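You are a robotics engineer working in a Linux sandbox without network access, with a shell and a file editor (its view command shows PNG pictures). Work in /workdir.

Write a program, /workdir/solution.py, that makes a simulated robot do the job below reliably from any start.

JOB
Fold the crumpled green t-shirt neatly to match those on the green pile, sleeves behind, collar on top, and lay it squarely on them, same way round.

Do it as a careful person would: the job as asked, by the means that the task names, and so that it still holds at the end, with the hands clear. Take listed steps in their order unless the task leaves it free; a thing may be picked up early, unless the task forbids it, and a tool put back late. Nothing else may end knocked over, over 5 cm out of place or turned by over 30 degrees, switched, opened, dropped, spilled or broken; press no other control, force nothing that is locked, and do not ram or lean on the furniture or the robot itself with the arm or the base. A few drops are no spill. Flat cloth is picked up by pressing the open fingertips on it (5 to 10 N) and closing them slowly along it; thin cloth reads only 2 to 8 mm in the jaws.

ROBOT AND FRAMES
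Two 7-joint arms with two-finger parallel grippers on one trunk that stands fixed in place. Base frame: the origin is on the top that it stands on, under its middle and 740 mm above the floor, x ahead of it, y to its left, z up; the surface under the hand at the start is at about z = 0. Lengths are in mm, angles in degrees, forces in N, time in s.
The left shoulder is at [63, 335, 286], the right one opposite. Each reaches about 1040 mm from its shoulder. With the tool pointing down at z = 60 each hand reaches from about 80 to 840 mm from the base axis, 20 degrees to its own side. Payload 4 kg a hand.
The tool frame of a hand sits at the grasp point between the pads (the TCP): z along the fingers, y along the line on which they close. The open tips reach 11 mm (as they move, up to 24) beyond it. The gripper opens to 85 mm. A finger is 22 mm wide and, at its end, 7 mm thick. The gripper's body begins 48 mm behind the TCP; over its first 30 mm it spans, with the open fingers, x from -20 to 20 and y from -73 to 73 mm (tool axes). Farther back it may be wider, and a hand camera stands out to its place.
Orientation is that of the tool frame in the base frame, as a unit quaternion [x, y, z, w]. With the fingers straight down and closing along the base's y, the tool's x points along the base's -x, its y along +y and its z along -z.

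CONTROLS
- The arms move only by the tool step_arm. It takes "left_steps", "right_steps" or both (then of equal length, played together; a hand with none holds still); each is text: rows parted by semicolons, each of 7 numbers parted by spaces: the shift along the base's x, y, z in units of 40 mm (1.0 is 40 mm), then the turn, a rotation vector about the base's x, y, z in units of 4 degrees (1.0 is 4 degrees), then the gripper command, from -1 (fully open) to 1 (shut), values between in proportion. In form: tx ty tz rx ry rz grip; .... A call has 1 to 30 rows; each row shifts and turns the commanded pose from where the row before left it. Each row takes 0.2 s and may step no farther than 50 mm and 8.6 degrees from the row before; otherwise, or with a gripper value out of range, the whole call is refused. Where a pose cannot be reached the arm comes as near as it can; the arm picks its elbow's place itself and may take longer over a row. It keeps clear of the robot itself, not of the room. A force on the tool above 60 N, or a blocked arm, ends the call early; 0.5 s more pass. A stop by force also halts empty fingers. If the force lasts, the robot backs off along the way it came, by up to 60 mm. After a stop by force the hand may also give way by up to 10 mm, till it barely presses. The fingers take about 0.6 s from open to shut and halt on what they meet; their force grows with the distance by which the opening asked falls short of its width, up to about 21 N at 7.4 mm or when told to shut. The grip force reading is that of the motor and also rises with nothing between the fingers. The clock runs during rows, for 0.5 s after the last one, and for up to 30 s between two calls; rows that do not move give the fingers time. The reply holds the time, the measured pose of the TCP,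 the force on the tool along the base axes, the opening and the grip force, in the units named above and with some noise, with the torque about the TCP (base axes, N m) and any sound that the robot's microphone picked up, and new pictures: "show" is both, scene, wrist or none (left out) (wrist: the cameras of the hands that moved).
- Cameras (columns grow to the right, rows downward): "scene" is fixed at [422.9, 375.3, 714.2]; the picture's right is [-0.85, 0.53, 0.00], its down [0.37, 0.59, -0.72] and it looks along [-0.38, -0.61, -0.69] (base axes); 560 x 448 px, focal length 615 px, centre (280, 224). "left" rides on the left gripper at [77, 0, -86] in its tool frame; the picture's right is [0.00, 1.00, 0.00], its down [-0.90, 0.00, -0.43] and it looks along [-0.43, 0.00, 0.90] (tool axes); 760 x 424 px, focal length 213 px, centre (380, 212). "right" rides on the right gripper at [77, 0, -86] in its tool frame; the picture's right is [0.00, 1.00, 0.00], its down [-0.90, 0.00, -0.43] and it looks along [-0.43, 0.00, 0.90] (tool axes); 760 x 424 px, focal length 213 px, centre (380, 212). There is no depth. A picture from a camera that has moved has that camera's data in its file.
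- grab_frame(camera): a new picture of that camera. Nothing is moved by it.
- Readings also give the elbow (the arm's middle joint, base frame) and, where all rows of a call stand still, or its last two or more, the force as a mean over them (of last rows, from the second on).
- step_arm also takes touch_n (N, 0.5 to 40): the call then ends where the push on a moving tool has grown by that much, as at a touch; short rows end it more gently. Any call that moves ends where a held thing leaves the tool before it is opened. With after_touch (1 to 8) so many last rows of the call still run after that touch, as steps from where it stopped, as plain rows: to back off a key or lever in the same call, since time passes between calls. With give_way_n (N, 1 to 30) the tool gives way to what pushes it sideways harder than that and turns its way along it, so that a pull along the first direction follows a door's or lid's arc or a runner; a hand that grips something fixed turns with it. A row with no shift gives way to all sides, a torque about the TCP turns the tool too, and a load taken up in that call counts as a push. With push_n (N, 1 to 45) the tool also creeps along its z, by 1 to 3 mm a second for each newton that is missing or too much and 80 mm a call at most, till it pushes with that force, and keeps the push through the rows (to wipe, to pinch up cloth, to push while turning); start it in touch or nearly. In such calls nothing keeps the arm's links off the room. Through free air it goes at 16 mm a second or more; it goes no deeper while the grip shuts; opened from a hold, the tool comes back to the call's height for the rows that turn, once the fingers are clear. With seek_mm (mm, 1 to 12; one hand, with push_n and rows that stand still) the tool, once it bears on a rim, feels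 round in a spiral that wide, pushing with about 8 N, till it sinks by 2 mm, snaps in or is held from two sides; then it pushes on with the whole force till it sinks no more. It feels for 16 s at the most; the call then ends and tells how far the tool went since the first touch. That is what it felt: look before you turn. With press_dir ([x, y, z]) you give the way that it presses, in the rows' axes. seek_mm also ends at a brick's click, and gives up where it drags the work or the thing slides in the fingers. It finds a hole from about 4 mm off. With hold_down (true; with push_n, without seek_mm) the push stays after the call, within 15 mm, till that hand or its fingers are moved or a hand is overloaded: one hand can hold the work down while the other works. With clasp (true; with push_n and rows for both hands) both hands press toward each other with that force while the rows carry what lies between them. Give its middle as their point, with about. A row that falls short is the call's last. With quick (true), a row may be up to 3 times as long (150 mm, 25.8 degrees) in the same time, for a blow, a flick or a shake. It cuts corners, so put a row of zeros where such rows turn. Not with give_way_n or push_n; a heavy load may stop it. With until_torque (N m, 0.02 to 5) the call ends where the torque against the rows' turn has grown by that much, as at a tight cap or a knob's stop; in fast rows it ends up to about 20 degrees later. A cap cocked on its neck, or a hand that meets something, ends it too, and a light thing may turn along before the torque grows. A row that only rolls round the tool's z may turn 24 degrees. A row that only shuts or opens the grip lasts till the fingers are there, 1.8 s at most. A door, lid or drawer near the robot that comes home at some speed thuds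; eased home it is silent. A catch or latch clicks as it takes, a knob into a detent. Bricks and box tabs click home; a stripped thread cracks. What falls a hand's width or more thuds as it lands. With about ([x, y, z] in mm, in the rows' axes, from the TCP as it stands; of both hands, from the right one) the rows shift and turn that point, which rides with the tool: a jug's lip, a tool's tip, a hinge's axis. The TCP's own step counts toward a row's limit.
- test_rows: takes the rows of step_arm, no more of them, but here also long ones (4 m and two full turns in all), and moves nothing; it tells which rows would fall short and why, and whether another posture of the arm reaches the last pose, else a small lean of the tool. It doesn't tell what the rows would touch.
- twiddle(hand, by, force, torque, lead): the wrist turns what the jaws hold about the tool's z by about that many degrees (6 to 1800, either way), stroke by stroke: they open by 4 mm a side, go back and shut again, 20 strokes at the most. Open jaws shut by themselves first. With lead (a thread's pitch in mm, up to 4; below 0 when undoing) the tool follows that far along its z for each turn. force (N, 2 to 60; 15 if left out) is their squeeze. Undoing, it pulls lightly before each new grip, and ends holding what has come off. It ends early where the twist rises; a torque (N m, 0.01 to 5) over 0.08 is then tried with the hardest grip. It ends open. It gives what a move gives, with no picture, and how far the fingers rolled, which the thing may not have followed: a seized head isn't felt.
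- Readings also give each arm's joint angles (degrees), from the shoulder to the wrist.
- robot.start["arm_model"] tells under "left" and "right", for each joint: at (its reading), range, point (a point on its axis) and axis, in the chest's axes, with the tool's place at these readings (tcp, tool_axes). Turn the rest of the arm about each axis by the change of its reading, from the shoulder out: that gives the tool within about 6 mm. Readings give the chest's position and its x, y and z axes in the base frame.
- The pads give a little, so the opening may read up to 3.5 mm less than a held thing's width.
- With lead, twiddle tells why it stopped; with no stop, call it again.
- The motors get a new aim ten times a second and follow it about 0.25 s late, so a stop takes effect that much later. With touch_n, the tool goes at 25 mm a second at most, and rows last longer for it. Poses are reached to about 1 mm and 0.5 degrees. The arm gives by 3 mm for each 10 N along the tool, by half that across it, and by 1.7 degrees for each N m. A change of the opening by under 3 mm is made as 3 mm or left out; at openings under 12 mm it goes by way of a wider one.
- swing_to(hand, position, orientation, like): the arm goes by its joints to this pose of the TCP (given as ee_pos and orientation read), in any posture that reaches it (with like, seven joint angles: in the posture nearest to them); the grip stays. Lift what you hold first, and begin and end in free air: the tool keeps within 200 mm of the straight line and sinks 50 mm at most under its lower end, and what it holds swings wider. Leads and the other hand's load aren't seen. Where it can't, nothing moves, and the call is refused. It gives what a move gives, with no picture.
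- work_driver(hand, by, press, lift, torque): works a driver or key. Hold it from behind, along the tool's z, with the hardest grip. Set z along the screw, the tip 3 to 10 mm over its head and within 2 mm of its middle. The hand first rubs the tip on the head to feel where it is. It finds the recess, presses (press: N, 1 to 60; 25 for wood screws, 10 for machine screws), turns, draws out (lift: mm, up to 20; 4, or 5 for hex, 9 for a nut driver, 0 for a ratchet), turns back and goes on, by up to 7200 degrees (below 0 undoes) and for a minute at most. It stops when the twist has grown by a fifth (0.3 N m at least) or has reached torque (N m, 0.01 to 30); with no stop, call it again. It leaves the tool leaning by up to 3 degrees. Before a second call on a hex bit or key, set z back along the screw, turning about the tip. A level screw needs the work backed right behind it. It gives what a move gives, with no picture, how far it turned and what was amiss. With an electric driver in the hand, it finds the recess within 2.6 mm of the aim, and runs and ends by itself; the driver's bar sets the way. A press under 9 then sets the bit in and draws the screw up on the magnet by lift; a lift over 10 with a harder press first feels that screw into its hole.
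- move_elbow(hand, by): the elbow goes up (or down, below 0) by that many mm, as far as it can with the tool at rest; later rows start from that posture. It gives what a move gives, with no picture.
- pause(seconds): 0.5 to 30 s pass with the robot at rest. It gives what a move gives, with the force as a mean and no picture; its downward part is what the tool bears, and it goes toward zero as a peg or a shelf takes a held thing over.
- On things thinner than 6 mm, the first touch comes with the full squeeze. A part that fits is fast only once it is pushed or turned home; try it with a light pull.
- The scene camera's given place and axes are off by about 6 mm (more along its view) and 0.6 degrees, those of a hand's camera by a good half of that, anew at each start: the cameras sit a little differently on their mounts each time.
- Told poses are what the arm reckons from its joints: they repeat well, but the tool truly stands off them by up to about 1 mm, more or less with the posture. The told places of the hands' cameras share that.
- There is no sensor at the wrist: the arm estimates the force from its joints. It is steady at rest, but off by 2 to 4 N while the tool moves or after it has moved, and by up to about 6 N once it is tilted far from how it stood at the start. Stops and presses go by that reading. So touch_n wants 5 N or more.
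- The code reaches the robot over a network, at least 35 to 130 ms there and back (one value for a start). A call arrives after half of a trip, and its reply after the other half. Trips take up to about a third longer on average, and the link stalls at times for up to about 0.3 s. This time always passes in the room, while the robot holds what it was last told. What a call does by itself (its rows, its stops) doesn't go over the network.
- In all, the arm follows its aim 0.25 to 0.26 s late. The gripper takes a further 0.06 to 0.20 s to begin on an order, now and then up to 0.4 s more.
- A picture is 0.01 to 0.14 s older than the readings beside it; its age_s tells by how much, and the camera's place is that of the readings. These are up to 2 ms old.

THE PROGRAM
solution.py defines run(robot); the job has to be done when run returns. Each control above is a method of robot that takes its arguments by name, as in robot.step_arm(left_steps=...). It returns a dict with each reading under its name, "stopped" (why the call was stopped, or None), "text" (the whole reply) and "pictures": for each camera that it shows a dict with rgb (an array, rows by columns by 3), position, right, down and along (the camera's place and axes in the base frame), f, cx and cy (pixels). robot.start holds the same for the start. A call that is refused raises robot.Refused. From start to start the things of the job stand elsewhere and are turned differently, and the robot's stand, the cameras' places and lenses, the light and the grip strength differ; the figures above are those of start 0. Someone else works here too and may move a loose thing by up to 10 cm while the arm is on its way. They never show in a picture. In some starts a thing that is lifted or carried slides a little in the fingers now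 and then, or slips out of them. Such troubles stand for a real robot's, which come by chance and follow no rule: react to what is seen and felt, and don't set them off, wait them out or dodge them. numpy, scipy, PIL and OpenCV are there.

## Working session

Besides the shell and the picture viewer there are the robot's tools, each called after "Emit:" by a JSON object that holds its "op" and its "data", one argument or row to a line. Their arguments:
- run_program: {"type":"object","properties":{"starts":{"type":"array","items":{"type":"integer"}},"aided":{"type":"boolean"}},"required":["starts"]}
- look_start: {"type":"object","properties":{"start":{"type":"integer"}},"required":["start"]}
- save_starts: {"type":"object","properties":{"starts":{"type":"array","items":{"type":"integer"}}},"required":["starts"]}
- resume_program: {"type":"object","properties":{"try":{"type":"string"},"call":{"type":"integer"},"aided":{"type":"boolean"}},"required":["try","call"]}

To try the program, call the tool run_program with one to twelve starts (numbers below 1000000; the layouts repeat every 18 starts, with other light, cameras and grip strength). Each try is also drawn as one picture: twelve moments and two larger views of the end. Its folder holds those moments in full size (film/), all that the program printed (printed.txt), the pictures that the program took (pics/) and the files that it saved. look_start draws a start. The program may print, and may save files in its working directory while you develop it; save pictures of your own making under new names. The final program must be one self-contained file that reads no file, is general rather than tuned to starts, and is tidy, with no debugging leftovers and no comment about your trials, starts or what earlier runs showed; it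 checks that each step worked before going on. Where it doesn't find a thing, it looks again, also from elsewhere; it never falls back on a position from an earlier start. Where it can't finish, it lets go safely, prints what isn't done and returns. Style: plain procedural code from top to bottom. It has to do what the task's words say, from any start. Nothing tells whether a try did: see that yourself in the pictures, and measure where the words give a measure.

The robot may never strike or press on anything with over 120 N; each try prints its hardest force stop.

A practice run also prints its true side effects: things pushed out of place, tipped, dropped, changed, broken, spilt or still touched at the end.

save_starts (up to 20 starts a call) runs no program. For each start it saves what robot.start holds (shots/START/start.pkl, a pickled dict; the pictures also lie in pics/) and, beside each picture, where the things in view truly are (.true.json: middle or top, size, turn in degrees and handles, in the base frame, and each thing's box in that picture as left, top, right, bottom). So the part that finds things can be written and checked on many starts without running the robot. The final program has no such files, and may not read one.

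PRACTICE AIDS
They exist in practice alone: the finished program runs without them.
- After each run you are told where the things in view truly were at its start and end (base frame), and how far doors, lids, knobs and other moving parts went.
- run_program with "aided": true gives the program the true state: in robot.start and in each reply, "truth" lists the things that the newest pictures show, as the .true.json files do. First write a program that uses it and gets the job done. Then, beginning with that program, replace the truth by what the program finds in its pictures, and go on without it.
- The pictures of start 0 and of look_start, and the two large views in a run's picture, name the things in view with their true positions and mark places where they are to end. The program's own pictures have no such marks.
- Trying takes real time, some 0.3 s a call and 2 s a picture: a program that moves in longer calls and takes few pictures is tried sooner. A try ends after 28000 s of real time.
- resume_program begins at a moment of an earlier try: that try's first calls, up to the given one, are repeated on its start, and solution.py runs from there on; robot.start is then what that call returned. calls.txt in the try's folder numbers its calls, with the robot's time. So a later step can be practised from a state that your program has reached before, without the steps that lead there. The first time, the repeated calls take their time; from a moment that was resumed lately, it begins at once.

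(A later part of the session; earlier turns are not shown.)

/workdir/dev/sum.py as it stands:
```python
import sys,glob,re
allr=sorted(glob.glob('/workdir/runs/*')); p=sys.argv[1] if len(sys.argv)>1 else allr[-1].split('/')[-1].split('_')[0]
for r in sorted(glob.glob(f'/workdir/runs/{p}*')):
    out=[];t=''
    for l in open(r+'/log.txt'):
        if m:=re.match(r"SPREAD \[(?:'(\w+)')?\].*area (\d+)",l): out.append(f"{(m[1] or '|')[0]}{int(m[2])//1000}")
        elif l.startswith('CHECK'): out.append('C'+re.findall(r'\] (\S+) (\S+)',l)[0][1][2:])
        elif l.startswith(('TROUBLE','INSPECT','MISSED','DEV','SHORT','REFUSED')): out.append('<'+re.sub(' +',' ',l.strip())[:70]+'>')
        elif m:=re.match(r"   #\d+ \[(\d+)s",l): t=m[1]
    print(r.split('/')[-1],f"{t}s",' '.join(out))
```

```bash
cd /workdir; cat sol/c_task.py
```

```text
# ---------------------------------------------------------------- looking

def nearer_hand(xy):
    return "right" if xy[1] < 0 else "left"


def look_with(h, xy, z):
    """The view of one hand from above a place."""
    travel(aside({h: upright(xy, z)}), show="wrist")
    return pictures([h])


def look_closely(centre):
    """Two views of a place from either side, and the height of the cloth there."""
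    h = nearer_hand(centre)
    views = look_with(h, centre + (10, 45), 290)
    move([{h: to(centre + (10, -45))}], show="wrist")
    views += pictures([h])
    untwist(h)
    return views, print_height(views, centre)


def measure_pile(centre):
    """Looks closely at a green patch; gives the pile's place, size, height and print, if that is what it is."""
    views, top = look_closely(centre)
    pile = pile_in(views, top - 12)
    note("pile", top, pile and (pile["pose"], pile["size"]))
    snap("pile", views, top - 12, pile and pile["mask"])
    return pile and dict(pile, top=top, print=print_on(views, pile["mask"], top))


def find_pile(views):
    """Tries the green patches of these views, the squarest first."""
    green = patches(green_map(views, 45)[0], 8000)
    for patch in sorted(green, key=lambda patch: -patch.sum() / box_of(patch)[1].prod()):
        pile = measure_pile(GRID[patch].mean(axis=0))
        if pile:
            S["pile"] = pile
            return [other for other in green if other is not patch]
    raise Trouble("the green pile was not found")


def survey():
    """Maps the table, finds the pile and picks the place where the shirt is to be spread."""
    views = pictures()
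    move([dict.fromkeys(HANDS, to(z=LOOK_HEIGHT, yaw=180, gap=85))], show="wrist")
    S["table hue"] = {h: table_hue(picture) for h, picture in pictures()}
    views += pictures()
    map_table(views)
    heaps = find_pile(views)
    map_room(heaps[0] if heaps else S["pile"]["mask"], [S["pile"]["mask"]])
    pick_spot()


def pick_spot():
    """Picks the pose, collar toward the robot, in which the flat shirt has room and the hands reach what they fold."""
    needs = [(S["room"], beads(closed(OUTLINE), 30)[0], 60, 6), (GRID[..., 0], [(0, 0)], 270, 0.1), (S["walls"], OUTLINE[[0, -1]], 92, 20)]
    for h in HANDS:
        needs.append((S["low"][h], np.array([(20, 62), (118, 217), (360, 147), (LENGTH, 62)]) * (1, SIDE[h]), 5, 2))
    cost, spot = min((best_spot(angle, needs) for angle in (0, -4, 4, -8, 8)), key=lambda spot: spot[0] + abs(spot[1][2]))
    if "spot" not in S or shortfall(S["spot"][None, :2], S["spot"][2], needs)[0] > cost + 15:
        note("spot", spot, round(cost))
        S["spot"], S["middle"] = spot, spot[1]


def look():
    """Looks down on the work place with both hands; gives the views and the shirt's patch."""
    centre = placed(S["spot"], (195, 0))
    for shift in ((0, 0), (-90, 0), (90, 0), (0, -200), (0, 200)):
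        travel({h: upright(centre + shift + (0, 150 * SIDE[h]), LOOK_HEIGHT) for h in HANDS}, show="wrist")
        views = pictures()
        truth()
        for h in HANDS:
            untwist(h)
        green, seen = green_map(views, 4)
        S["things"] = np.where(seen, bare_and_taken(views)[1], S["things"])
        found = patches(green, 6000)
        loose = [patch for patch in found if (patch & S["pile"]["mask"]).sum() < 0.2 * S["pile"]["mask"].sum()]
        loose = loose or patches(green & ~behind_pile(views), 12000)
        if loose and seen[ndi.binary_dilation(loose[0], iterations=3)].mean() > 0.99:
            map_room(loose[0], [S["pile"]["mask"]] + [patch for patch in found if not (patch & loose[0]).any()])
            return views, loose[0]
    raise Trouble("the shirt was not found")


# ---------------------------------------------------------------- taking hold and letting go

def holds(h, tip, bite, lean=(0, 0), tilt=2.5, cost=0.0):
    """The poses in which a hand can hold the cloth so far in from a tip, its outer finger the lower one."""
    edge, inward = tip[:2]
    xy = edge + (bite - 2) * heading(inward)
    room = lookup(S["room"], placed((*xy, inward), [(-30, 0), (-13, 0), (17, 0)])).min()
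    poses = []
    for yaw in inward + 90 + 180 * np.arange(-3, 5):
        level = level_lean(h, xy, yaw, lean @ heading(yaw)) if abs(yaw - azimuth(h, xy) - 180) < 165 else None
        if level is not None and room > 10 and all(np.linalg.norm(xy - at) > 30 for at in S["missed"]):
            poses.append({"tip": np.array([*xy, 0.0]), "yaw": yaw, "lean": level + tilt * heading(inward), "gap": 0.0, "inward": inward,
                          "width": bite + 9, "wanted": np.asarray(lean, float), "cost": cost + max(0, 25 - room)})
    return poses


def opened(pose, height):
    """The pose of a hand that stands open over its hold, at this height; an idle hand's stays as it is."""
    if "inward" not in pose:
        return pose
    return arrived(pose, to(pose["tip"][:2] - (pose["width"] / 2 - 2) * heading(pose["inward"]), pose["tip"][2] + height, gap=pose["width"]))


def combined(options):
    """Every way to pick one of its holds for each hand."""
    return [dict(zip(options, chosen)) for chosen in itertools.product(*options.values())]


def choose(choices, route, variants=(None,)):
    """Of these holds and the variants of a route, the best that the arms can do: (poses, stations), or None."""
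    plans = []
    for held in choices:
        if leeway({h: opened(p, 60) for h, p in aside(held).items()}) > 5:
            for rank, variant in enumerate(variants):
                stations = route(held, variant)
                poses = aside(held, stations)
                room = leeway_along(poses, stations)
                awkward = np.mean([0.2 * np.linalg.norm(p["lean"]) + p["cost"] for p in held.values()])
                if room > 10:
                    plans.append((8 * rank + awkward - min(room, 45), poses, stations))
                if room > 45:
                    break
    for cost, poses, stations in sorted(plans, key=lambda plan: plan[0])[:20]:
        above = way_to({h: opened(p, 100) for h, p in poses.items()})
        if passable(above + [{h: to(p["tip"][:2], p["tip"][2]) for h, p in poses.items()}] + stations):
            note("   chosen", len(plans), round(cost), round(leeway_along(poses, stations)), [(round(p["yaw"]), p["lean"]) for p in poses.values()])
            return poses, stations
    note("   no plan", len(plans), len(choices))
    return None


def touch_height(pose, width):
    """The height of a pose at which the lower of the open fingers meets what the cloth lies on."""
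    x, y, z = attitude(pose["yaw"], pose["lean"])[2]
    drawn_back = 57 * (0.9956 - math.sqrt(1 - (width / 114 - 0.094) ** 2))
    return pose["tip"][2] + z * drawn_back + 11 * abs(x) + (width / 2 + 5) * abs(y)


def felt_height(xy, guess):
    """The height at which the fingers touch the cloth at a place."""
    h = nearer_hand(xy)
    travel(aside({h: dict(upright(xy, guess + 50), gap=40)}))
    move([{h: to(z=guess + 18)}])
    if play([{h: to(z=guess - 25, speed=5)}], touch_n=6):
        raise Trouble("the fingers did not touch the pile")
    height = S["pose"][h]["tip"][2] - touch_height(dict(S["pose"][h], tip=np.zeros(3)), 40)
    move([{h: to(z=guess + 120, lean=(0, 0))}])
    note("felt", height, guess)
    return height


def nip(poses):
    """Takes hold of the cloth's edge: the inner finger stays on the cloth while the outer one sweeps toward it."""
    hands = [h for h in HANDS if "inward" in poses[h]]
    inward = {h: heading(poses[h]["inward"]) for h in hands}
    travel({h: opened(p, 100) for h, p in poses.items()})
    for more in (0, 4, 8):
        ends = {h: poses[h]["tip"][:2] + more * inward[h] for h in hands}
        width = {h: poses[h]["width"] + more for h in hands}
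        move([{h: to(ends[h] - (width[h] / 2 - 2) * inward[h], poses[h]["tip"][2] + 32, gap=width[h]) for h in hands}])
        pressing = hands
        while pressing and not play([{h: to(z=touch_height(poses[h], width[h]) - 1 - more / 4, speed=6) for h in pressing}], touch_n=14):
            pressing = [h for h in pressing if f"({h} hand)" not in (S["reply"]["stopped"] or f"({h} hand)")]
        rise = {h: touch_height(poses[h], 4) - touch_height(poses[h], width[h]) + 0.8 for h in hands}
        play([{h: to(ends[h], S["pose"][h]["tip"][2] + rise[h], poses[h]["yaw"] + 2, gap=0, rows=5) for h in hands},
              {h: to(yaw=poses[h]["yaw"], rows=3) for h in hands}, {h: to(z=S["pose"][h]["tip"][2] + 16, rows=2) for h in hands}])
        hands = [h for h in hands if not holding(h)]
        if not hands:
            S["missed"] = []
            return
        note("MISSED NIP", hands)
    S["missed"] += [poses[h]["tip"][:2] for h in hands]
    raise Trouble("the fingers did not catch the cloth")


def holding(h):
    return S["pose"][h]["gap"] == 0 and gap(h) >= HOLDING


def carry(stations):
    """Moves the hands that hold the cloth, and checks that they still do."""
    move(stations)
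    if not all(holding(h) for h in stations[0]):
        raise Trouble("the cloth slipped out of the fingers")


def with_release(stations, ways, brush=28, opening=14):
    """Adds four stations: the fingers open a little, stroke the held edge down these ways, and lift off."""
    rise, wide = 0.4 * (opening - 14), max(opening, 30)
    steps = ((3, rise, 1, opening, 3), (brush, rise + 2, 1, opening, 3), (brush, 40, 0.7, wide, 1), (brush, 85, 0.4, wide, 1))
    return stations + [{h: to(last["xy"] + along * ways[h], last["z"] + up, None, share * np.asarray(last["lean"]), width, rows=rows)
                        for h, last in stations[-1].items()} for along, up, share, width, rows in steps]


def carry_and_release(stations):
    carry(stations[:-4])
    S["let go"] = [(S["pose"][h]["tip"][:2], gap(h)) for h in stations[0]]
    if not play(stations[-4:]):
        play([dict.fromkeys(stations[-1], to(gap=30, rows=3)), {h: to(z=point["z"]) for h, point in stations[-1].items()}])


def perform(plan):
    """Carries out what was chosen; tells whether there was a plan at all."""
    if plan:
        nip(plan[0])
        carry_and_release(plan[1])
    return bool(plan)


# ---------------------------------------------------------------- spreading the shirt

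def drag_route(h):
    """Stations that let the shirt hang from one hand and then draw it out along a free lane."""
    lane = [(u, v) for u in range(-250, 251, 50) for v in (-70, 70)]
    needs = [(S["room"], lane, 60, 1), (S["high"][h], [(-300 * SIDE[h], 0)], -30, 1), (GRID[..., 0], lane, 300, 0.02)]
    needs += [(S["low"][k], [(250 * SIDE[k], 0)], 40, 2) for k in HANDS] + [(S["room"], [(295 * SIDE[h], 0)], 60, 1)]
    spot = min((best_spot(angle, needs) for angle in (90, 80, 100, 70, 110)), key=lambda spot: spot[0])[1]
    way = [(0, 540), (-300, 540), (-295, 465), (-170, 395), (30, 210), (235, 25), (260, 12)]
    points = [(placed(spot, (u * SIDE[h], 0)), z) for u, z in way]
    stations = [{h: to(z=220)}] + [{h: to(xy, z, azimuth(h, xy) + 180, (0, 0))} for xy, z in points]
    return with_release(stations, {h: heading(90 * SIDE[h])}, 15)


def drag_out(tips):
    """Hangs the shirt from the first of these tips that its hand can take, and draws it out toward that hand's side."""
    for h, tip in tips:
        note("drag_out", h, tip)
        if perform(choose(combined({h: holds(h, tip, 22)}), lambda held, stations: stations, [drag_route(h)])):
            return True
    return False


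def far_tips(tips, origin):
    """The tips, those that are sharp and far from a point first, each with the nearer hand and then the other."""
    tips = sorted(tips, key=lambda tip: 250 * tip[2] - np.linalg.norm(tip[0] - origin))
    return [(h, tip) for tip in tips for h in sorted(HANDS, key=lambda h: np.linalg.norm(tip[0] - SHOULDER[h][:2] - (200, 0)))]


def lay_run(shape):
    """How far the hands go as they lay down cloth of this shape."""
    return min(shape[:, 0].max() + 25 + shape[:, 0].min() / 4, 400)


def lay_spots(span, shape, turns):
    """Where the shirt could be laid from two hands, turned so far from the work pose, best first: (pose, the hands' places in it).

    The shape is that of the cloth as it will lie, trailing along the pose's axis.
    """
    near = -np.linalg.norm(GRID - placed(S["spot"], (LENGTH - 45, 0)), axis=2)
    spots = []
    for turn in turns:
        ends = {h: np.array([0, span / 2 * SIDE[h] * (1 if abs(turn) < 90 else -1)]) for h in HANDS}
        needs = [(S["room"], beads(closed(shape), 40)[0], 30, 3), (S["room"], list(ends.values()), 55, 4)]
        needs += [(S["low"][h], [ends[h]], 20, 2) for h in HANDS] + [(S["high"][h], [ends[h] + (lay_run(shape), 0)], 15, 2) for h in HANDS]
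        cost, spot = best_spot(S["spot"][2] + turn, needs + [(near, [(shape[0, 0], 0)], 0, 0.04 * (abs(turn) < 90))])
        spots.append((cost + 0.4 * min(abs(turn), 90), spot, ends))
    return [spot[1:] for spot in sorted(spots, key=lambda spot: spot[0]) if spot[0] < 110]


def untwisted(h, xy, yaw):
    """The nearest yaw that keeps the wrist well off its stops at this place."""
    return np.clip(yaw, azimuth(h, xy) + 45, azimuth(h, xy) + 315)


def lay_route(poses, spot, ends, shape):
    """Stations that lift the shirt, carry it round and lay it out; what stands out ahead of the hands is set straight down."""
    hang, ahead, run = shape[:, 0].max(), -shape[:, 0].min(), lay_run(shape)
    pair = [poses["left"]["tip"][:2] - poses["right"]["tip"][:2], placed(spot, ends["left"]) - placed(spot, ends["right"])]
    turn = wrap(bearing(pair[1]) - 90) - wrap(bearing(pair[0]) - 90)
    lifted = {h: dict(p, tip=np.array([*p["tip"][:2], hang + 115]), lean=np.zeros(2)) for h, p in poses.items()}
    way = [(run, hang + 115), (run, hang + 35), (run / 2, (hang + ahead) / 2 + 12), (20, ahead + 22), (0, ahead / 2 + 14), (0, 10)]
    stations = []
    for u, z in way:
        stations.append({})
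        for h, p in poses.items():
            xy = placed(spot, ends[h] + (u, 0))
            stations[-1][h] = to(xy, z, untwisted(h, xy, p["yaw"] + turn), (0, 0), speed=35, rows=2)
    start = {h: arrived(lifted[h], stations[0][h]) for h in HANDS}
    stations = [{h: to(z=hang + 115, lean=(0, 0)) for h in HANDS}] + swing(lifted, start) + stations
    return with_release(stations, {h: SIDE[h] * unit(pair[1]) for h in HANDS}, 18)


def draw_taut():
    """Lifts the shirt over the work place and parts the hands till it pulls; gives their distance with it just taut."""
    carry([{h: to(z=380, lean=(0, 0)) for h in HANDS}])
    line = S["pose"]["left"]["tip"][:2] - S["pose"]["right"]["tip"][:2]
    span, goal = np.linalg.norm(line), {}
    for h in HANDS:
        xy = placed(S["spot"], (170, SIDE[h] * span / 2))
        goal[h] = arrived(S["pose"][h], to(xy, yaw=untwisted(h, xy, S["pose"][h]["yaw"] - wrap(bearing(line) - 90))))
    stations = swing(S["pose"], goal)
    if leeway_along(S["pose"], stations) > 10 and passable(stations):
        carry(stations)
    left, right = (S["pose"][h]["tip"][:2] for h in HANDS)

    def parted(width, speed):
        return [{h: to((left + right) / 2 + SIDE[h] * width / 2 * unit(left - right), speed=speed) for h in HANDS}]

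    widths = [w for w in range(500, int(span), -20) if leeway_along(S["pose"], parted(w, 5)) > 10]
    if widths:
        play(parted(widths[0], 5), touch_n=5)
        span = max(span, 0.88 * np.linalg.norm(S["pose"]["left"]["tip"] - S["pose"]["right"]["tip"]))
        carry(parted(span, 30))
    return span


def hanging_shape(span):
    """Roughly how the shirt will lie when two unknown points that far apart are held."""
    ahead, hang, half = (80, 290, 130) if span > 350 else (0, 370, 190)
    return np.array([(hang, -half), (0, -span / 2 - 20), (-ahead, 0), (0, span / 2 + 20), (hang, half)])


def lay_out(tips, turns, span=None, shape=None):
    """Lifts the shirt by a tip for each hand and lays it down; tells whether it did. Without a span, the hands feel for it."""
    def routes(span):
        form = hanging_shape(span) if shape is None else shape
        return [lambda held, spot=spot, ends=ends: lay_route(held, spot, ends, form) for spot, ends in lay_spots(span, form, turns)]

    line = tips["left"][0] - tips["right"][0]
    options = combined({h: holds(h, tips[h], 22) for h in HANDS}) if abs(wrap(bearing(line) - 90)) < 120 else []
    plan = choose(options, lambda held, route: route(held), routes(span or np.linalg.norm(line) - 35))
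    if not plan:
        return False
    nip(plan[0])
    span = span or draw_taut()
    for route in routes(span):
        stations = route(S["pose"])
        if leeway_along(S["pose"], stations) > 5 and passable(stations):
            note("lay_out", [p["xy"] for p in stations[-5].values()], "span", round(np.linalg.norm(line)), round(span), [gap(h) for h in HANDS])
            carry_and_release(stations)
            return True
    raise Trouble("there is no way to lay the shirt down")


def open_up(tips):
    """Lays the shirt out by two sharp tips far apart, avoiding what was just held: a thick wad, or the same two."""
    def worth(pair):
        held = [[(np.linalg.norm(tip[0] - at), thick) for at, thick in S["let go"] if len(S["let go"]) == 2] for tip in pair]
        again = all(any(distance < 130 for distance, _ in found) for found in held)
        wads = sum(distance < 60 and thick > 3.05 for found in held for distance, thick in found)
        return np.linalg.norm(pair[0][0] - pair[1][0]) - 400 * (pair[0][2] + pair[1][2]) - 170 * wads - 250 * again

    pairs = [pair for pair in itertools.combinations(tips, 2) if np.linalg.norm(pair[0][0] - pair[1][0]) > 230]
    for pair in sorted(pairs, key=worth, reverse=True)[:3]:
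        pair = sorted(pair, key=lambda tip: -tip[0][1])
        if any(lay_out(dict(zip(HANDS, order)), (0, -15, 15, -30, 30, -50, 50, 180, -155, 155)) for order in (pair, pair[::-1])):
            return True
    return False


def sleeve_ends(shirt, pose, face_up):
    """The tips of the sleeves, each for the hand on whose side it belongs with the shirt face down."""
    sides = {h: -SIDE[h] if face_up else SIDE[h] for h in HANDS}
    return {h: corner(shirt, pose, SLEEVE_END * (1, side), (-0.15, side)) for h, side in sides.items()}


def lay_by_sleeves(tips):
    span = min(np.linalg.norm(tips["left"][0] - tips["right"][0]) - 10, 2 * SLEEVE_END[1] - 35)
    return lay_out(tips, (0, -10, 10, -20, 20), span, OUTLINE - (SLEEVE_END[0], 0))


def pull_hem(shirt, pose, peel):
    """Draws the shirt smooth and onto the work place by its hem; peeling it back first turns the shoulders out."""
    points = GRID[shirt]
    flat = local(pose, points)
    skirt = flat[:, 0] > SKIRT[0, 0]
    corners = {h: tip_toward(points[skirt], flat[skirt] @ unit((1, SIDE[h])))[0] for h in HANDS}
    across = unit(corners["left"] - corners["right"])
    outward = bearing(across) - 90
    edges = {h: edge_along(shirt, corners[h] - 24 * SIDE[h] * across - 40 * heading(outward), heading(outward)) for h in HANDS}
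    ends = {h: placed(S["spot"], (LENGTH - 18, (HALF_WIDTH - 23) * SIDE[h])) for h in HANDS}
    turn = wrap(S["spot"][2] - outward)
    radius = min(LENGTH - 18 - flat[:, 0].min(), 262)
    early = max(0.1, 1 - 45 / np.linalg.norm(sum(ends[h] - edges[h] for h in HANDS) / 2 + 18 * heading(outward)))
    way = [(0, early / 4, 50), (0, early, 45)]
    if peel:
        way += [(back, early, z) for back, z in ((90, 120), (radius, radius + 18), (radius + 55, radius + 12), (radius - 20, radius), (100, 130))]

    def route(poses, _):
        stations = [{h: to(p["tip"][:2] + (ends[h] - p["tip"][:2]) * t - back * heading(outward + turn), z, p["yaw"] + turn * t, (0, 0), speed=25)
                     for h, p in poses.items()} for back, t, z in way + [(0, 0.5 + early / 2, 42), (0, 1, 8)]]
        return with_release(stations, dict.fromkeys(HANDS, heading(S["spot"][2])), 18)

    note("pull_hem", edges, peel)
    return perform(choose(combined({h: holds(h, (edges[h], outward + 180), 19) for h in HANDS}), route))


def sleeves_out(shirt, pose):
    """How far out the shorter sleeve reaches."""
    flat = local(pose, GRID[shirt])
    return min(flat[:, 1].max(), -flat[:, 1].min())


def spread(anew):
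    """Works on the shirt till it lies flat and face down on the work place; gives its patch and its pose.

    When it is to be spread anew, the shirt is moved at least once, however it lies.
    """
    done, S["let go"] = [], []
    while len(done) < 16:
        views, shirt = look()
        pick_spot()
        skirt, skirt_fit = max((find_line(shirt, line) for line in SKIRTS), key=lambda fit: fit[1])
        yoke, yoke_fit = find_line(shirt, YOKE)
        pose = yoke if yoke_fit > 0.84 else skirt if skirt_fit > 0.9 and sleeves_out(shirt, skirt) > 170 else find_shirt(shirt)
        tips = tips_of(shirt)
        note("SPREAD", done[-1:], pose, "skirt", round(skirt_fit, 2), skirt, "yoke", round(yoke_fit, 2), yoke, "area", shirt.sum() * 4, [g for _, g in S["let go"]])
        snap(f"{done[-1:]} A {shirt.sum() * .004:.0f}", views, 4, None, [] if pose is None else [placed(pose, closed(OUTLINE))], [e[0] for e in tips])
        if pose is not None:
            top_edge = local(pose, edge_along(shirt, placed(pose, (250, 0)), -heading(pose[2])))[0]
            face_up = (local(pose, print_on(views, shirt, 4))[:, 0] > top_edge + 55).sum() > 25
            if skirt_fit > 0.8 and not face_up and abs(wrap(skirt[2] - S["spot"][2])) < 25 and sleeves_out(shirt, skirt) > 170:
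                whole = settle(shirt, closed(OUTLINE), skirt)[0]
                off = local(S["spot"], placed(skirt, (LENGTH, 0))) - (LENGTH, 0)
                note("   flat?", overlap(shirt, placed(whole, OUTLINE)), off, sleeves_out(shirt, skirt), whole, S["spot"])
                if overlap(shirt, placed(whole, OUTLINE)) > 0.93 and yoke_fit > 0.9 and np.linalg.norm(off) < 20 and (done or not anew):
                    return shirt, whole
                if off[0] < -12 and done[-2:] != ["hem"] * 2 and pull_hem(shirt, skirt, yoke_fit < 0.84):
                    done.append("hem")
                    continue
        if pose is not None and done[-6:].count("sleeves") < 3:
            sleeves = sleeve_ends(shirt, pose, face_up)
            note("   up", face_up, sleeves)
            if lay_by_sleeves(sleeves):
                done.append("sleeves")
                continue
            if drag_out(sorted(sleeves.items(), key=lambda item: np.linalg.norm(item[1][0] - SHOULDER[item[0]][:2]))):
                done += ["drag"] * 2
                continue
        wide = shirt.sum() * CELL ** 2 > 52000 and done[-3:] != ["open"] * 3 and done[-1:] != ["drag"]
        if (wide or done[-2:] == ["drag"] * 2) and open_up(tips):
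            done.append("open")
        elif drag_out(far_tips(tips, S["let go"][0][0] if done[-1:] == ["drag"] else GRID[shirt].mean(axis=0))):
            done.append("drag")
        else:
            raise Trouble("no tip of the shirt is within reach")
    raise Trouble("the shirt could not be spread")
```

```bash
cd /workdir; cat sol/d_fold.py sol/z_debug.py dev/g1.py
```

```text
# ---------------------------------------------------------------- folding

def fold_route(poses, line, land, lean):
    """Stations that carry the held edge over a fold line, given as a pose whose axis points to that edge.

    The hands tip over with the cloth: early where that takes an arm toward its own side, else late.
    """
    out = heading(line[2])
    stations = []
    for t in np.arange(1, 7) / 6:
        stations.append({})
        for h, p in poses.items():
            radius = local(line, p["tip"][:2])[0]
            xy = p["tip"][:2] - out * radius * (1 - math.cos(math.pi * t))
            z = 6 + (land - 6) * t + (3 + 0.8 * radius) * math.sin(math.pi * t)
            share = t ** (2.5 ** (out[1] * SIDE[h]))
            yaw = p["yaw"] + 2 * t * wrap(line[2] + 180 - p["inward"])
            stations[-1][h] = to(xy, z, yaw, p["lean"] * (1 - share) + (p["wanted"] + out * lean) * share, speed=25)
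    return with_release(stations, dict.fromkeys(HANDS, -out))


def fold_over(choices, line, land, leans):
    """Folds the cloth over a line with the best of these holds."""
    if not perform(choose(choices, lambda held, lean: fold_route(held, line, land, lean), leans)):
        raise Trouble("the hands cannot reach the edge that is to be folded")


def outline_with(folded, half, length=LENGTH):
    """The shirt's outline with these sides folded in, and folded to this length."""
    return np.c_[OUTLINE[:, 0].clip(0, length), OUTLINE[:, 1].clip(-half if -1 in folded else -999, half if 1 in folded else 999)]


def check(pose, outline, what, least=0.88):
    """Looks whether the shirt has this outline; gives its patch and its pose."""
    views, shirt = look()
    pose, fit = settle(shirt, closed(outline), pose)
    share = overlap(shirt, placed(pose, outline))
    note("CHECK", what, pose, round(fit, 2), round(share, 3), widths(shirt, pose))
    snap(f"{what} {fit:.2f} {share:.3f}", views, 4, None, [placed(pose, closed(outline))])
    if share < least:
        raise Trouble(what + " did not come out right")
    return shirt, pose


def fold_side(shirt, pose, side, half):
    """Folds a side in, one hand at the cuff and one at the hem."""
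    out = pose[2] + 90 * side
    cuff, hem = (edge_along(shirt, placed(pose, (u, 0)), heading(out)) for u in (118, LENGTH - 27))
    choices = []
    for h, k in OTHER.items():
        choices += combined({h: [hold for lean in (0, 15) for hold in holds(h, (cuff, out + 180), 19, lean * heading(pose[2]))],
                             k: [hold for skew in (0, 15, 30) for hold in holds(k, (hem, out + 180 + side * skew), 19, cost=skew)]})
    fold_over(choices, np.array([*placed(pose, (100, side * (half + 2))), out - 2 * side]), 14, (32, 22, 12))


def ends_of(shirt, pose, direction):
    """For each hand, the point of the narrowed shirt's far (direction 0) or near end (180) on that hand's side."""
    return {h: edge_along(shirt, placed(pose, (140, 62 * SIDE[h])), heading(pose[2] + direction), 300) for h in HANDS}


def far_holds(shirt, pose):
    """The ways in which both hands can hold the far end of the narrowed shirt, leaning apart."""
    return combined({h: [hold for skew in (0, 25) for lean in (10, 20) for hold in
                         holds(h, (edge, pose[2] + 180 + skew * SIDE[h]), 22, lean * heading(pose[2] - 90 * SIDE[h]), cost=skew)]
                     for h, edge in ends_of(shirt, pose, 0).items()})


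def fold_in_half(shirt, pose):
    """Lays the hem just behind the shoulders."""
    middle = local(pose, [edge for direction in (0, 180) for edge in ends_of(shirt, pose, direction).values()])[:, 0].mean()
    fold_over(far_holds(shirt, pose), np.array([*placed(pose, (middle + 15, 0)), pose[2]]), 22, (22, 12))


def slide_out(shirt, pose, distance):
    """Draws the folded shirt away from the robot by its fold."""
    def route(poses, _):
        stations = [{h: to(p["tip"][:2] + distance * t * heading(pose[2]), z, lean=p["lean"], speed=15) for h, p in poses.items()} for t, z in ((0.2, 20), (1, 8))]
        return with_release(stations, dict.fromkeys(HANDS, heading(pose[2])), 18, 18)

    if not perform(choose(far_holds(shirt, pose), route)):
        raise Trouble("the hands cannot reach the folded shirt")


def find_pile_again():
    """Measures the pile anew, since it may have been moved."""
    pile = measure_pile(S["pile"]["pose"][:2])
    if pile:
        S["pile"] = pile
    else:
        look()
        find_pile(pictures())
    S["pile height"] = felt_height(S["pile"]["pose"][:2], S["pile"]["top"])


def fold(shirt, pose):
    """Folds the flat shirt to the size of the pile; gives its pose."""
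    length, half = S["pile"]["size"] * (1, 0.5)
    folded = []
    for side in (1, -1):
        fold_side(shirt, pose, side, half)
        folded.append(side)
        shirt, pose = check(pose, outline_with(folded, half), "a side fold")
    fold_in_half(shirt, pose)
    return check(pose, outline_with(folded, half, length + 8), "the last fold")[1]


# ---------------------------------------------------------------- onto the pile

def stack_route(poses, package, hang, leans):
    """Stations that lift the folded shirt by its shoulders and lay it on the pile, turned over.

    Each hand has two leans for the pile: one toward the other hand, and one back toward the fold.
    """
    pile, top = S["pile"]["pose"], S["pile height"]
    turn = wrap(pile[2] + 180 - package[2])
    held = {h: local(package, p["tip"][:2]) for h, p in poses.items()}
    stations = [{h: to(placed(package, (u + along * hang, v)), up * hang, speed=25) for h, (u, v) in held.items()}
                for along, up in ((0.1, 0.35), (0.4, 0.8), (0.8, 1.15))]
    stations.append({h: to(z=top + hang + 45, rows=3) for h in HANDS})
    way = [(hang / 2, hang + 45, 0.2), (hang + 8, hang + 45, 0.6), (hang + 8, hang, 0.6)]
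    way += [(hang * (1 - math.sin(a)), 17 + (hang - 19) * math.cos(a), 0.6 + 0.8 * a / math.pi) for a in np.radians([20, 40, 55, 70, 82, 90])]
    for along, z, t in way:
        stations.append({})
        for h, p in poses.items():
            xy = placed(pile, held[h] * (1, -1) + (along + 2, 0))
            lean = placed((0, 0, pile[2]), (t * leans[h][1], SIDE[h] * leans[h][0]))
            edge = 11 * abs(pointing(tilt_at(h, {"tip": np.array([*xy, top + z]), "lean": lean})) @ (*heading(pile[2] + 90), 0))
            stations[-1][h] = to(xy, top + z + edge, p["yaw"] + turn, lean, speed=30 if z > hang else 20, rows=2)
    return with_release(stations, dict.fromkeys(HANDS, -heading(pile[2])), 55, 36)


def plan_stack(shirt, pose, half_span):
    """Plans to take the folded shirt by shoulders and hem together, the hands nearly upright, and to lay it on the pile."""
    flat = local(pose, GRID[shirt])
    low, high = flat.min(axis=0), flat.max(axis=0)
    package = np.array([*placed(pose, (low + high) / 2), pose[2]])
    options, hang = {h: [] for h in HANDS}, LENGTH - 41 - (high[0] - low[0])
    for h, skew, lean in itertools.product(HANDS, (0, 15), (0, 10)):
        grip, inward = placed(package, ((high[0] - low[0]) / 2 - hang, half_span * SIDE[h])), pose[2] - skew * SIDE[h]
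        edge = edge_along(shirt, grip, -heading(inward)) - 3 * heading(inward)
        bite = np.linalg.norm(grip - edge) + 2
        tilt = math.degrees(7 / (bite + 16))  # the outer finger is on the table when the inner one is on all the layers
        found = holds(h, (edge, inward), bite, lean * heading(inward - 90 * SIDE[h]), tilt, skew / 3)
        options[h] += [hold for hold in found if np.linalg.norm(hold["lean"]) < 16 and in_reach(h, opened(hold, 0)["tip"], hold["lean"])]
    leans = [{"left": (left, back), "right": (right, 28)} for back in (28, 10, 0) for left, right in ((10, 10), (22, 0), (0, 22), (36, 0))]
    return choose(combined(options), lambda held, lean: stack_route(held, package, hang, lean), leans)


def stack(pose):
    """Lays the folded shirt on the pile; where it lies too near the robot for that, it is drawn out first."""
    find_pile_again()
    length, half = S["pile"]["size"] * (1, 0.5)
    for distance in (110, 0):
        shirt, pose = check(pose, outline_with((1, -1), half, length + 8), "the folded shirt")
        if any(perform(plan_stack(shirt, pose, half_span)) for half_span in (68, 74)):
            return
        if distance:
            slide_out(shirt, pose, distance)
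            pose[:2] = placed(pose, (distance, 0))
    raise Trouble("the hands cannot both reach the pile")


def smooth():
    """Strokes the slack out of the shirt's chest toward the collar, too lightly to shift the pile."""
    pile = S["pile"]["pose"]
    h = nearer_hand(pile)
    start, end = placed(pile, [(-48, 0), (-76, 0)])
    z = S["pile height"] + 15 + touch_height(upright((0, 0), 0), 85)
    travel(aside({h: upright(start, z + 70, 180 + wrap(pile[2] - 180))}))
    move([{h: to(z=z, speed=15)}, {h: to(z=z, rows=2)}, {h: to(end, speed=6)}, {h: to(end, rows=2)}, {h: to(z=z + 70)}])


def inspect():
    """Checks that the shirt lies on the pile, within its edges, with the print where the pile has it."""
    pile = S["pile"]
    views, top = look_closely(pile["pose"][:2])
    green = green_map(views, top - 14)[0]
    patch = max(patches(green) or [green], key=lambda patch: (patch & pile["mask"]).sum())
    white = print_on(views, patch, top)
    snap("end", views, top - 14, patch, [placed(pile["pose"], np.array([(1, 1), (1, -1), (-1, -1), (-1, 1), (1, 1)]) * pile["size"] / 2)])
    if not 8 < top - pile["top"] < 45 or len(white) < 0.5 * len(pile["print"]):
        note("INSPECT", top, pile["top"], len(white), len(pile["print"]))
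        raise Trouble("the shirt does not lie face up on the pile")
    flat = local(pile["pose"], GRID[patch])
    overhang = max((abs(flat) - pile["size"] / 2).max(), (np.ptp(flat, axis=0) - pile["size"]).max())
    shift = local(pile["pose"], white.mean(axis=0)) - local(pile["pose"], pile["print"].mean(axis=0))
    note("INSPECT", top, pile["top"], len(white), len(pile["print"]), "overhang", round(overhang), "shift", shift)
    if overhang > 22 or abs(shift).max() > 28:
        raise Trouble("the shirt does not lie squarely on the pile")


# ---------------------------------------------------------------- the job

def put_down():
    """Lets go of the shirt, if it is held: where it is if that is low over the table, else on a free lane."""
    high = [h for h in HANDS if holding(h) and S["pose"][h]["tip"][2] > 45]
    high = sorted(high, key=lambda h: abs(S["pose"][h]["tip"][1] - S["middle"]))[:1]
    free = [h for h in HANDS if h not in high]
    play([{h: to(gap=max(30, S["pose"][h]["gap"]), rows=4) for h in free}, {h: to(z=max(S["pose"][h]["tip"][2], 180)) for h in free}])
    for h in free:
        untwist(h)
    for h in high:
        stations = drag_route(h)[1:]
        poses = aside({h: arrived(S["pose"][h], stations[0][h])}, stations)
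        move([{h: to(z=max(S["pose"][h]["tip"][2], 300))}])
        travel(poses)
        carry_and_release(stations)


def take_off_pile():
    """Pinches up a shirt that lies badly on the pile, and draws it out on the table."""
    pile = S["pile"]
    h = nearer_hand(pile["pose"])
    for xy in placed(pile["pose"], [(0, 0), (45, 45), (-45, -45), (45, -45), (-45, 45)]):
        travel(aside({h: dict(upright(xy, pile["top"] + 110), gap=50)}))
        move([{h: to(z=pile["top"] + 45)}])
        play([{h: to(z=pile["top"] - 15, speed=5)}], touch_n=6)
        z = S["pose"][h]["tip"][2] - touch_height(upright(xy, 0), 50)
        play([{h: to(z=z, gap=0, rows=6)}, {h: to(rows=3)}, {h: to(z=z + 60, speed=15)}])
        if holding(h):
            put_down()
            return
    raise Trouble("the shirt was not found")


def fetch():
    """Makes sure that the shirt lies on the table."""
    try:
        look()
    except Trouble:
        take_off_pile()


def begin(robot):
    S.update(robot=robot, reply=robot.start, chest=np.array(robot.start["chest position"]), missed=[])
    S["model"] = {h: {key: np.array(value, float) for key, value in robot.start["arm_model"][h].items()} for h in HANDS}
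    S["pose"] = {h: dict(measured(h), gap=gap(h)) for h in HANDS}
    S["middle"] = np.mean([S["pose"][h]["tip"][1] for h in HANDS])


def run(robot):
    begin(robot)
    for attempt in range(ATTEMPTS):
        try:
            if attempt:
                put_down()
            if "spot" in S:
                fetch()
            else:
                survey()
            stack(fold(*spread(attempt > 0)))
            smooth()
            inspect()
            print("The shirt is folded and lies on the pile.")
            return
        except (Trouble, robot.Refused) as trouble:
            note("TROUBLE", trouble)
            print("Starting over:", trouble)
    try:
        put_down()
    except (Trouble, robot.Refused):
        play([dict.fromkeys(HANDS, to(gap=85, rows=4))])
    print("Not done: the shirt is not folded on the pile.")


import time
T0 = time.time()
LOG = []
def note(*a):
    if not LOG: LOG.append(open("log.txt", "w"))
    np.set_printoptions(precision=1, suppress=True, linewidth=200)
    print(*a, file=LOG[0], flush=True)
def extra():
    return [l for l in S["reply"]["text"].split("\n") if not l.startswith(("t:", "left_", "right_", "chest", "pictures", "left joints allow", "right joints allow", "truth"))]
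def log(tag):
    r = S["reply"]
    S["calls"] = S.get("calls", 0) + 1
    note(f"   #{S['calls']} [{time.time()-T0:.0f}s t={r['t']:.1f}]", *[f"{h[0]} {np.round(measured(h)['tip'])} y{measured(h)['yaw']:.0f} l{np.round(measured(h)['lean'])} g{gap(h)} F{np.round(r[h+'_wrist_force'])} e {elbow_off(h):.0f} j {' '.join(str(round(a)) for a in r[h+'_joint angles'])} |" for h in HANDS])
def truth():
    for o in S["reply"].get("truth") or []:
        if o["name"] == "green t-shirt": note("   truth", np.array(o["own_corners"]).astype(int).tolist(), "neck", o["neck"], "open", o["lies_open"], "top", o["top_z"])
def snap(text, views, z, mask=None, lines=(), dots=()):
    tot = np.zeros(GRID.shape[:2] + (3,)); w = np.zeros(GRID.shape[:2])
    for h, p in views:
        c, ok = sample(p, GRID, z, .3)
        k = ok / np.linalg.norm(np.dstack([GRID, np.zeros(w.shape)]) - p["position"], axis=2) ** 12
        tot += (np.exp(c) - 4) * k[..., None]; w += k
    im = (tot / np.maximum(w, 1e-60)[..., None]).clip(0, 255).astype(np.uint8)[:, :, ::-1].copy()
    px = lambda P: np.rint((np.asarray(P) - GRID[0, 0])[..., ::-1] / CELL).astype(np.int32)
    if mask is not None: im[mask & ~ndi.binary_erosion(mask)] = (0, 200, 0)
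    for l in lines: cv2.polylines(im, [px(l)], False, (0, 0, 255))
    for d in dots: cv2.circle(im, tuple(int(v) for v in px(d)), 3, (0, 255, 255), -1)
    j = int((S["spot"][1] - YS[0]) / CELL) if "spot" in S else 0
    im = im[10:370, max(0, j - 290):j + 210][::-1, ::-1].copy() if "spot" in S else im[::-1, ::-1].copy()
    S["snaps"] = S.get("snaps", 0) + 1
    cv2.putText(im, f"{S['snaps']} #{S.get('calls', 0)} {text}", (4, 16), 0, .55, (255, 255, 0), 2)
    cv2.imwrite(f"snap{S['snaps']:02d}.png", im)
def widths(shirt, pose):
    f = local(pose, GRID[shirt])
    out = []
    for u in (50, 110, 180, 250, 310, 370):
        v = f[abs(f[:, 0] - u) < 4][:, 1]
        if len(v): out.append(f"{u}:{v.min():.0f}/{v.max():.0f}")
    return " ".join(out) + f" u {f[:,0].min():.0f}/{f[:,0].max():.0f}"
def resurvey(robot):
    """for resumed runs: rebuild the maps (cached per layout)"""
    import pickle, os
    begin(robot)
    key = "/workdir/cache/%s.pkl" % os.getcwd().split("start")[-1]
    note("cwd", os.getcwd())
    yc = (S["pose"]["left"]["tip"][1] + S["pose"]["right"]["tip"][1]) / 2
    S["walls"] = np.minimum(730 - GRID[..., 0], GRID[..., 1] - (yc - 620))
    travel({"left": upright((459, yc + 88), 340), "right": upright((438, yc - 450), 280)}, show="wrist")
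    survey()
def admire():
    c = S["pile"]["pose"]
    h = "right"
    views = look_with(h, c[:2] + (10, 0), 230); truth()
    S["spot"] = np.array([c[0], c[1] + 80, 0])
    box = placed(c, np.array([(1, 1), (1, -1), (-1, -1), (-1, 1), (1, 1)]) * S["pile"]["size"] / 2)
    snap("end", views, S["pile"]["top"] + 8, None, [box])
    move([{h: to(c[:2] + (160, 0), 150, 180, (-25, 0))}], show="both")
def elbow_off(h):
    p = measured(h); wrist = p["tip"] - (HAND + TIP) * pointing(p["lean"]); elbow = elbow_over(h, wrist)
    return (np.array(S["reply"][h + "_elbow"]) - elbow)[:2] @ heading(azimuth(h, wrist) + 90 * SIDE[h])
def cached(robot, name):
    import pickle, os
    f = "/workdir/cache/%s.pkl" % name
    if os.path.exists(f):
        begin(robot); S.update(pickle.load(open(f, "rb")))
    else:
        resurvey(robot); save_maps(f)
def save_maps(f="maps.pkl"):
    import pickle
    pickle.dump({k: S[k] for k in ("walls", "things", "low", "high", "room", "pile", "spot", "middle", "table hue") if k in S}, open(f, "wb"))
_begin = begin
def begin(robot):
    import pickle
    if "arm_model" not in robot.start:
        robot.start["arm_model"] = pickle.load(open("/workdir/shots/0/start.pkl", "rb"))["arm_model"]
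    _begin(robot)
def start_no():
    import os
    return os.getcwd().split("start")[-1]
ATTEMPTS = 8
LIMIT = 2700
job = run
class Late(Exception): pass
_pull_hem = pull_hem
def pull_hem(*a):
    if not _pull_hem(*a):
        note("DEV pull_hem had no plan"); return False
    return True
_survey = survey
def survey():
    _survey(); save_maps()
_tips_of = tips_of
def tips_of(shirt):
    import pickle
    pickle.dump(np.packbits(shirt), open(f"mask{S.get('snaps', 0) + 1:02d}.pkl", "wb"))
    if time.time() - T0 > LIMIT: raise Late()
    return _tips_of(shirt)
def run(robot):
    try: job(robot)
    except Late: print("DEV: cut off"); return
    if "spot" in S: admire()
```

```bash
cd /workdir; python3 dev/sum.py 064; python3 dev/snaps.py runs/064_start51 -c 5 -w 2000; cat dev/snaps.py | head -30; nproc
```

```text
064_start37 2727s |26 d46 d50 o41 d48 d47 o71 o77 h109 <MISSED NIP ['left']> s102 h111 s103 h112 s108 h113 C94 C93 C924 C931 C931 <TROUBLE the hands cannot both reach the pile> |34 d35 d52 o73 o81
064_start38 2742s |25 d36 d34 o87 d45 d48 o66 o52 o48 d36 <MISSED NIP ['right']> d41 o42 d41 d50 <TROUBLE the shirt could not be spread> |55 o56 o67 o44 d44 d44 o57
064_start42 2718s |25 d37 d54 o77 d41 o77 d44 o92 d49 o77 o77 h89 s96 <TROUBLE the shirt could not be spread> |110 s101 h113 s99 h113 s100 h113 o64 o78 h106
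064_start44 1158s |27 d41 d43 o80 h111 C936 C91 C93 C945 C954 <INSPECT 90 60 502 545 overhang 9 shift [-13.4 1.7]>
064_start45 2071s |25 d46 d50 o54 o85 o88 d55 o81 h87 s91 h101 s101 h117 C941 C943 C95 C949 C942 <INSPECT 92 66 507 546 overhang 3 shift [1.8 0.8]>
064_start46 2390s |25 d43 d48 o41 d50 d53 o68 o80 h114 s104 h114 s102 h117 s97 h116 C929 C919 C918 C904 C902 <INSPECT 83 58 516 498 overhang 10 shift [ 5.4 -3.7]>
064_start47 1719s |27 d49 d40 o89 h103 s98 h113 s101 h115 C955 C959 C966 C965 <INSPECT 92 63 541 550 overhang 5 shift [ 0.4 -6.3]>
064_start48 1758s |28 d39 <SHORT {'left': array([332., 416., 12.])} ['stopped in row 5 (left hand> <TROUBLE stopped in row 5 (left hand): the held thing left the tool; th> |41 d40 d46 o83 s80 h113 s102 h118 C959 C929 C93 C929 C937 <INSPECT 89 63 566 538 overhang 10 shift [3.9 5.7]>
064_start49 1896s |26 d43 d44 o57 o108 d48 o95 h114 s106 h115 C954 C963 C958 C961 <INSPECT 79 56 533 478 overhang 6 shift [2.2 3.2]>
064_start50 2353s |26 d39 d50 o69 o84 h116 d54 o84 h112 s106 h119 s106 h120 s112 h120 C948 C964 C963 C964 <INSPECT 89 62 567 525 overhang 5 shift [ 8.5 -6.2]>
064_start51 2038s |26 d36 d46 o82 h106 d39 o84 s74 h111 s95 h111 C918 C968 C893 C885 <INSPECT 94 57 346 502 overhang 17 shift [13.8 -6.1]>
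064_start53 1893s |25 d44 d48 o62 o80 h112 d47 o82 s80 h115 C923 C97 C915 C915 <INSPECT 87 62 371 503 overhang 18 shift [ 0.9 -17.4]>
import sys; sys.path.insert(0,'/workdir/dev')
from viz import *
import argparse
ap=argparse.ArgumentParser(); ap.add_argument('runs',nargs='*'); ap.add_argument('-c',type=int,default=4); ap.add_argument('-s',default=':'); ap.add_argument('-w',type=int,default=1600); ap.add_argument('-l',type=int,default=0);ap.add_argument('-g',default=None)
a=ap.parse_args()
allr=sorted(glob.glob('runs/*')); last=allr[-1].split('_')[0]
runs=[r for x in a.runs for r in glob.glob(f'runs/{x}*' if '_' not in x else f'runs/{x}')] or [r for r in allr if r.startswith(last)]
ims=[]
for r in runs:
    if a.l:
        print('==',r)
        for l in open(r+'/log.txt'):
            if a.l>1 or not l.startswith('   '): print(l.rstrip()[:260])
    fs=eval('sorted(glob.glob(r+"/snap*.png"))['+a.s+']')
    for f in fs:
        im=cv2.imread(f)
        if im.shape[1]>500: im=cv2.resize(im,None,fx=500/im.shape[1],fy=500/im.shape[1],interpolation=cv2.INTER_AREA)
        cv2.putText(im,r.split('start')[1],(4,im.shape[0]-8),0,.7,(0,255,255),2); ims.append(im)
if ims: sheet(ims,a.c,'v/a.png',a.w)
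2
```

View /workdir/v/a.png

```text
read_image /workdir/v/a.png failed: ret.returncode=1, ret.stderr=b'convert: the picture is 2000x14400 pixels; each side may be at most 4096\n'
```

```bash
cd /workdir; python3 dev/snaps.py 064_start51 -c 5 -w 2000
```

```text
(no output)
```

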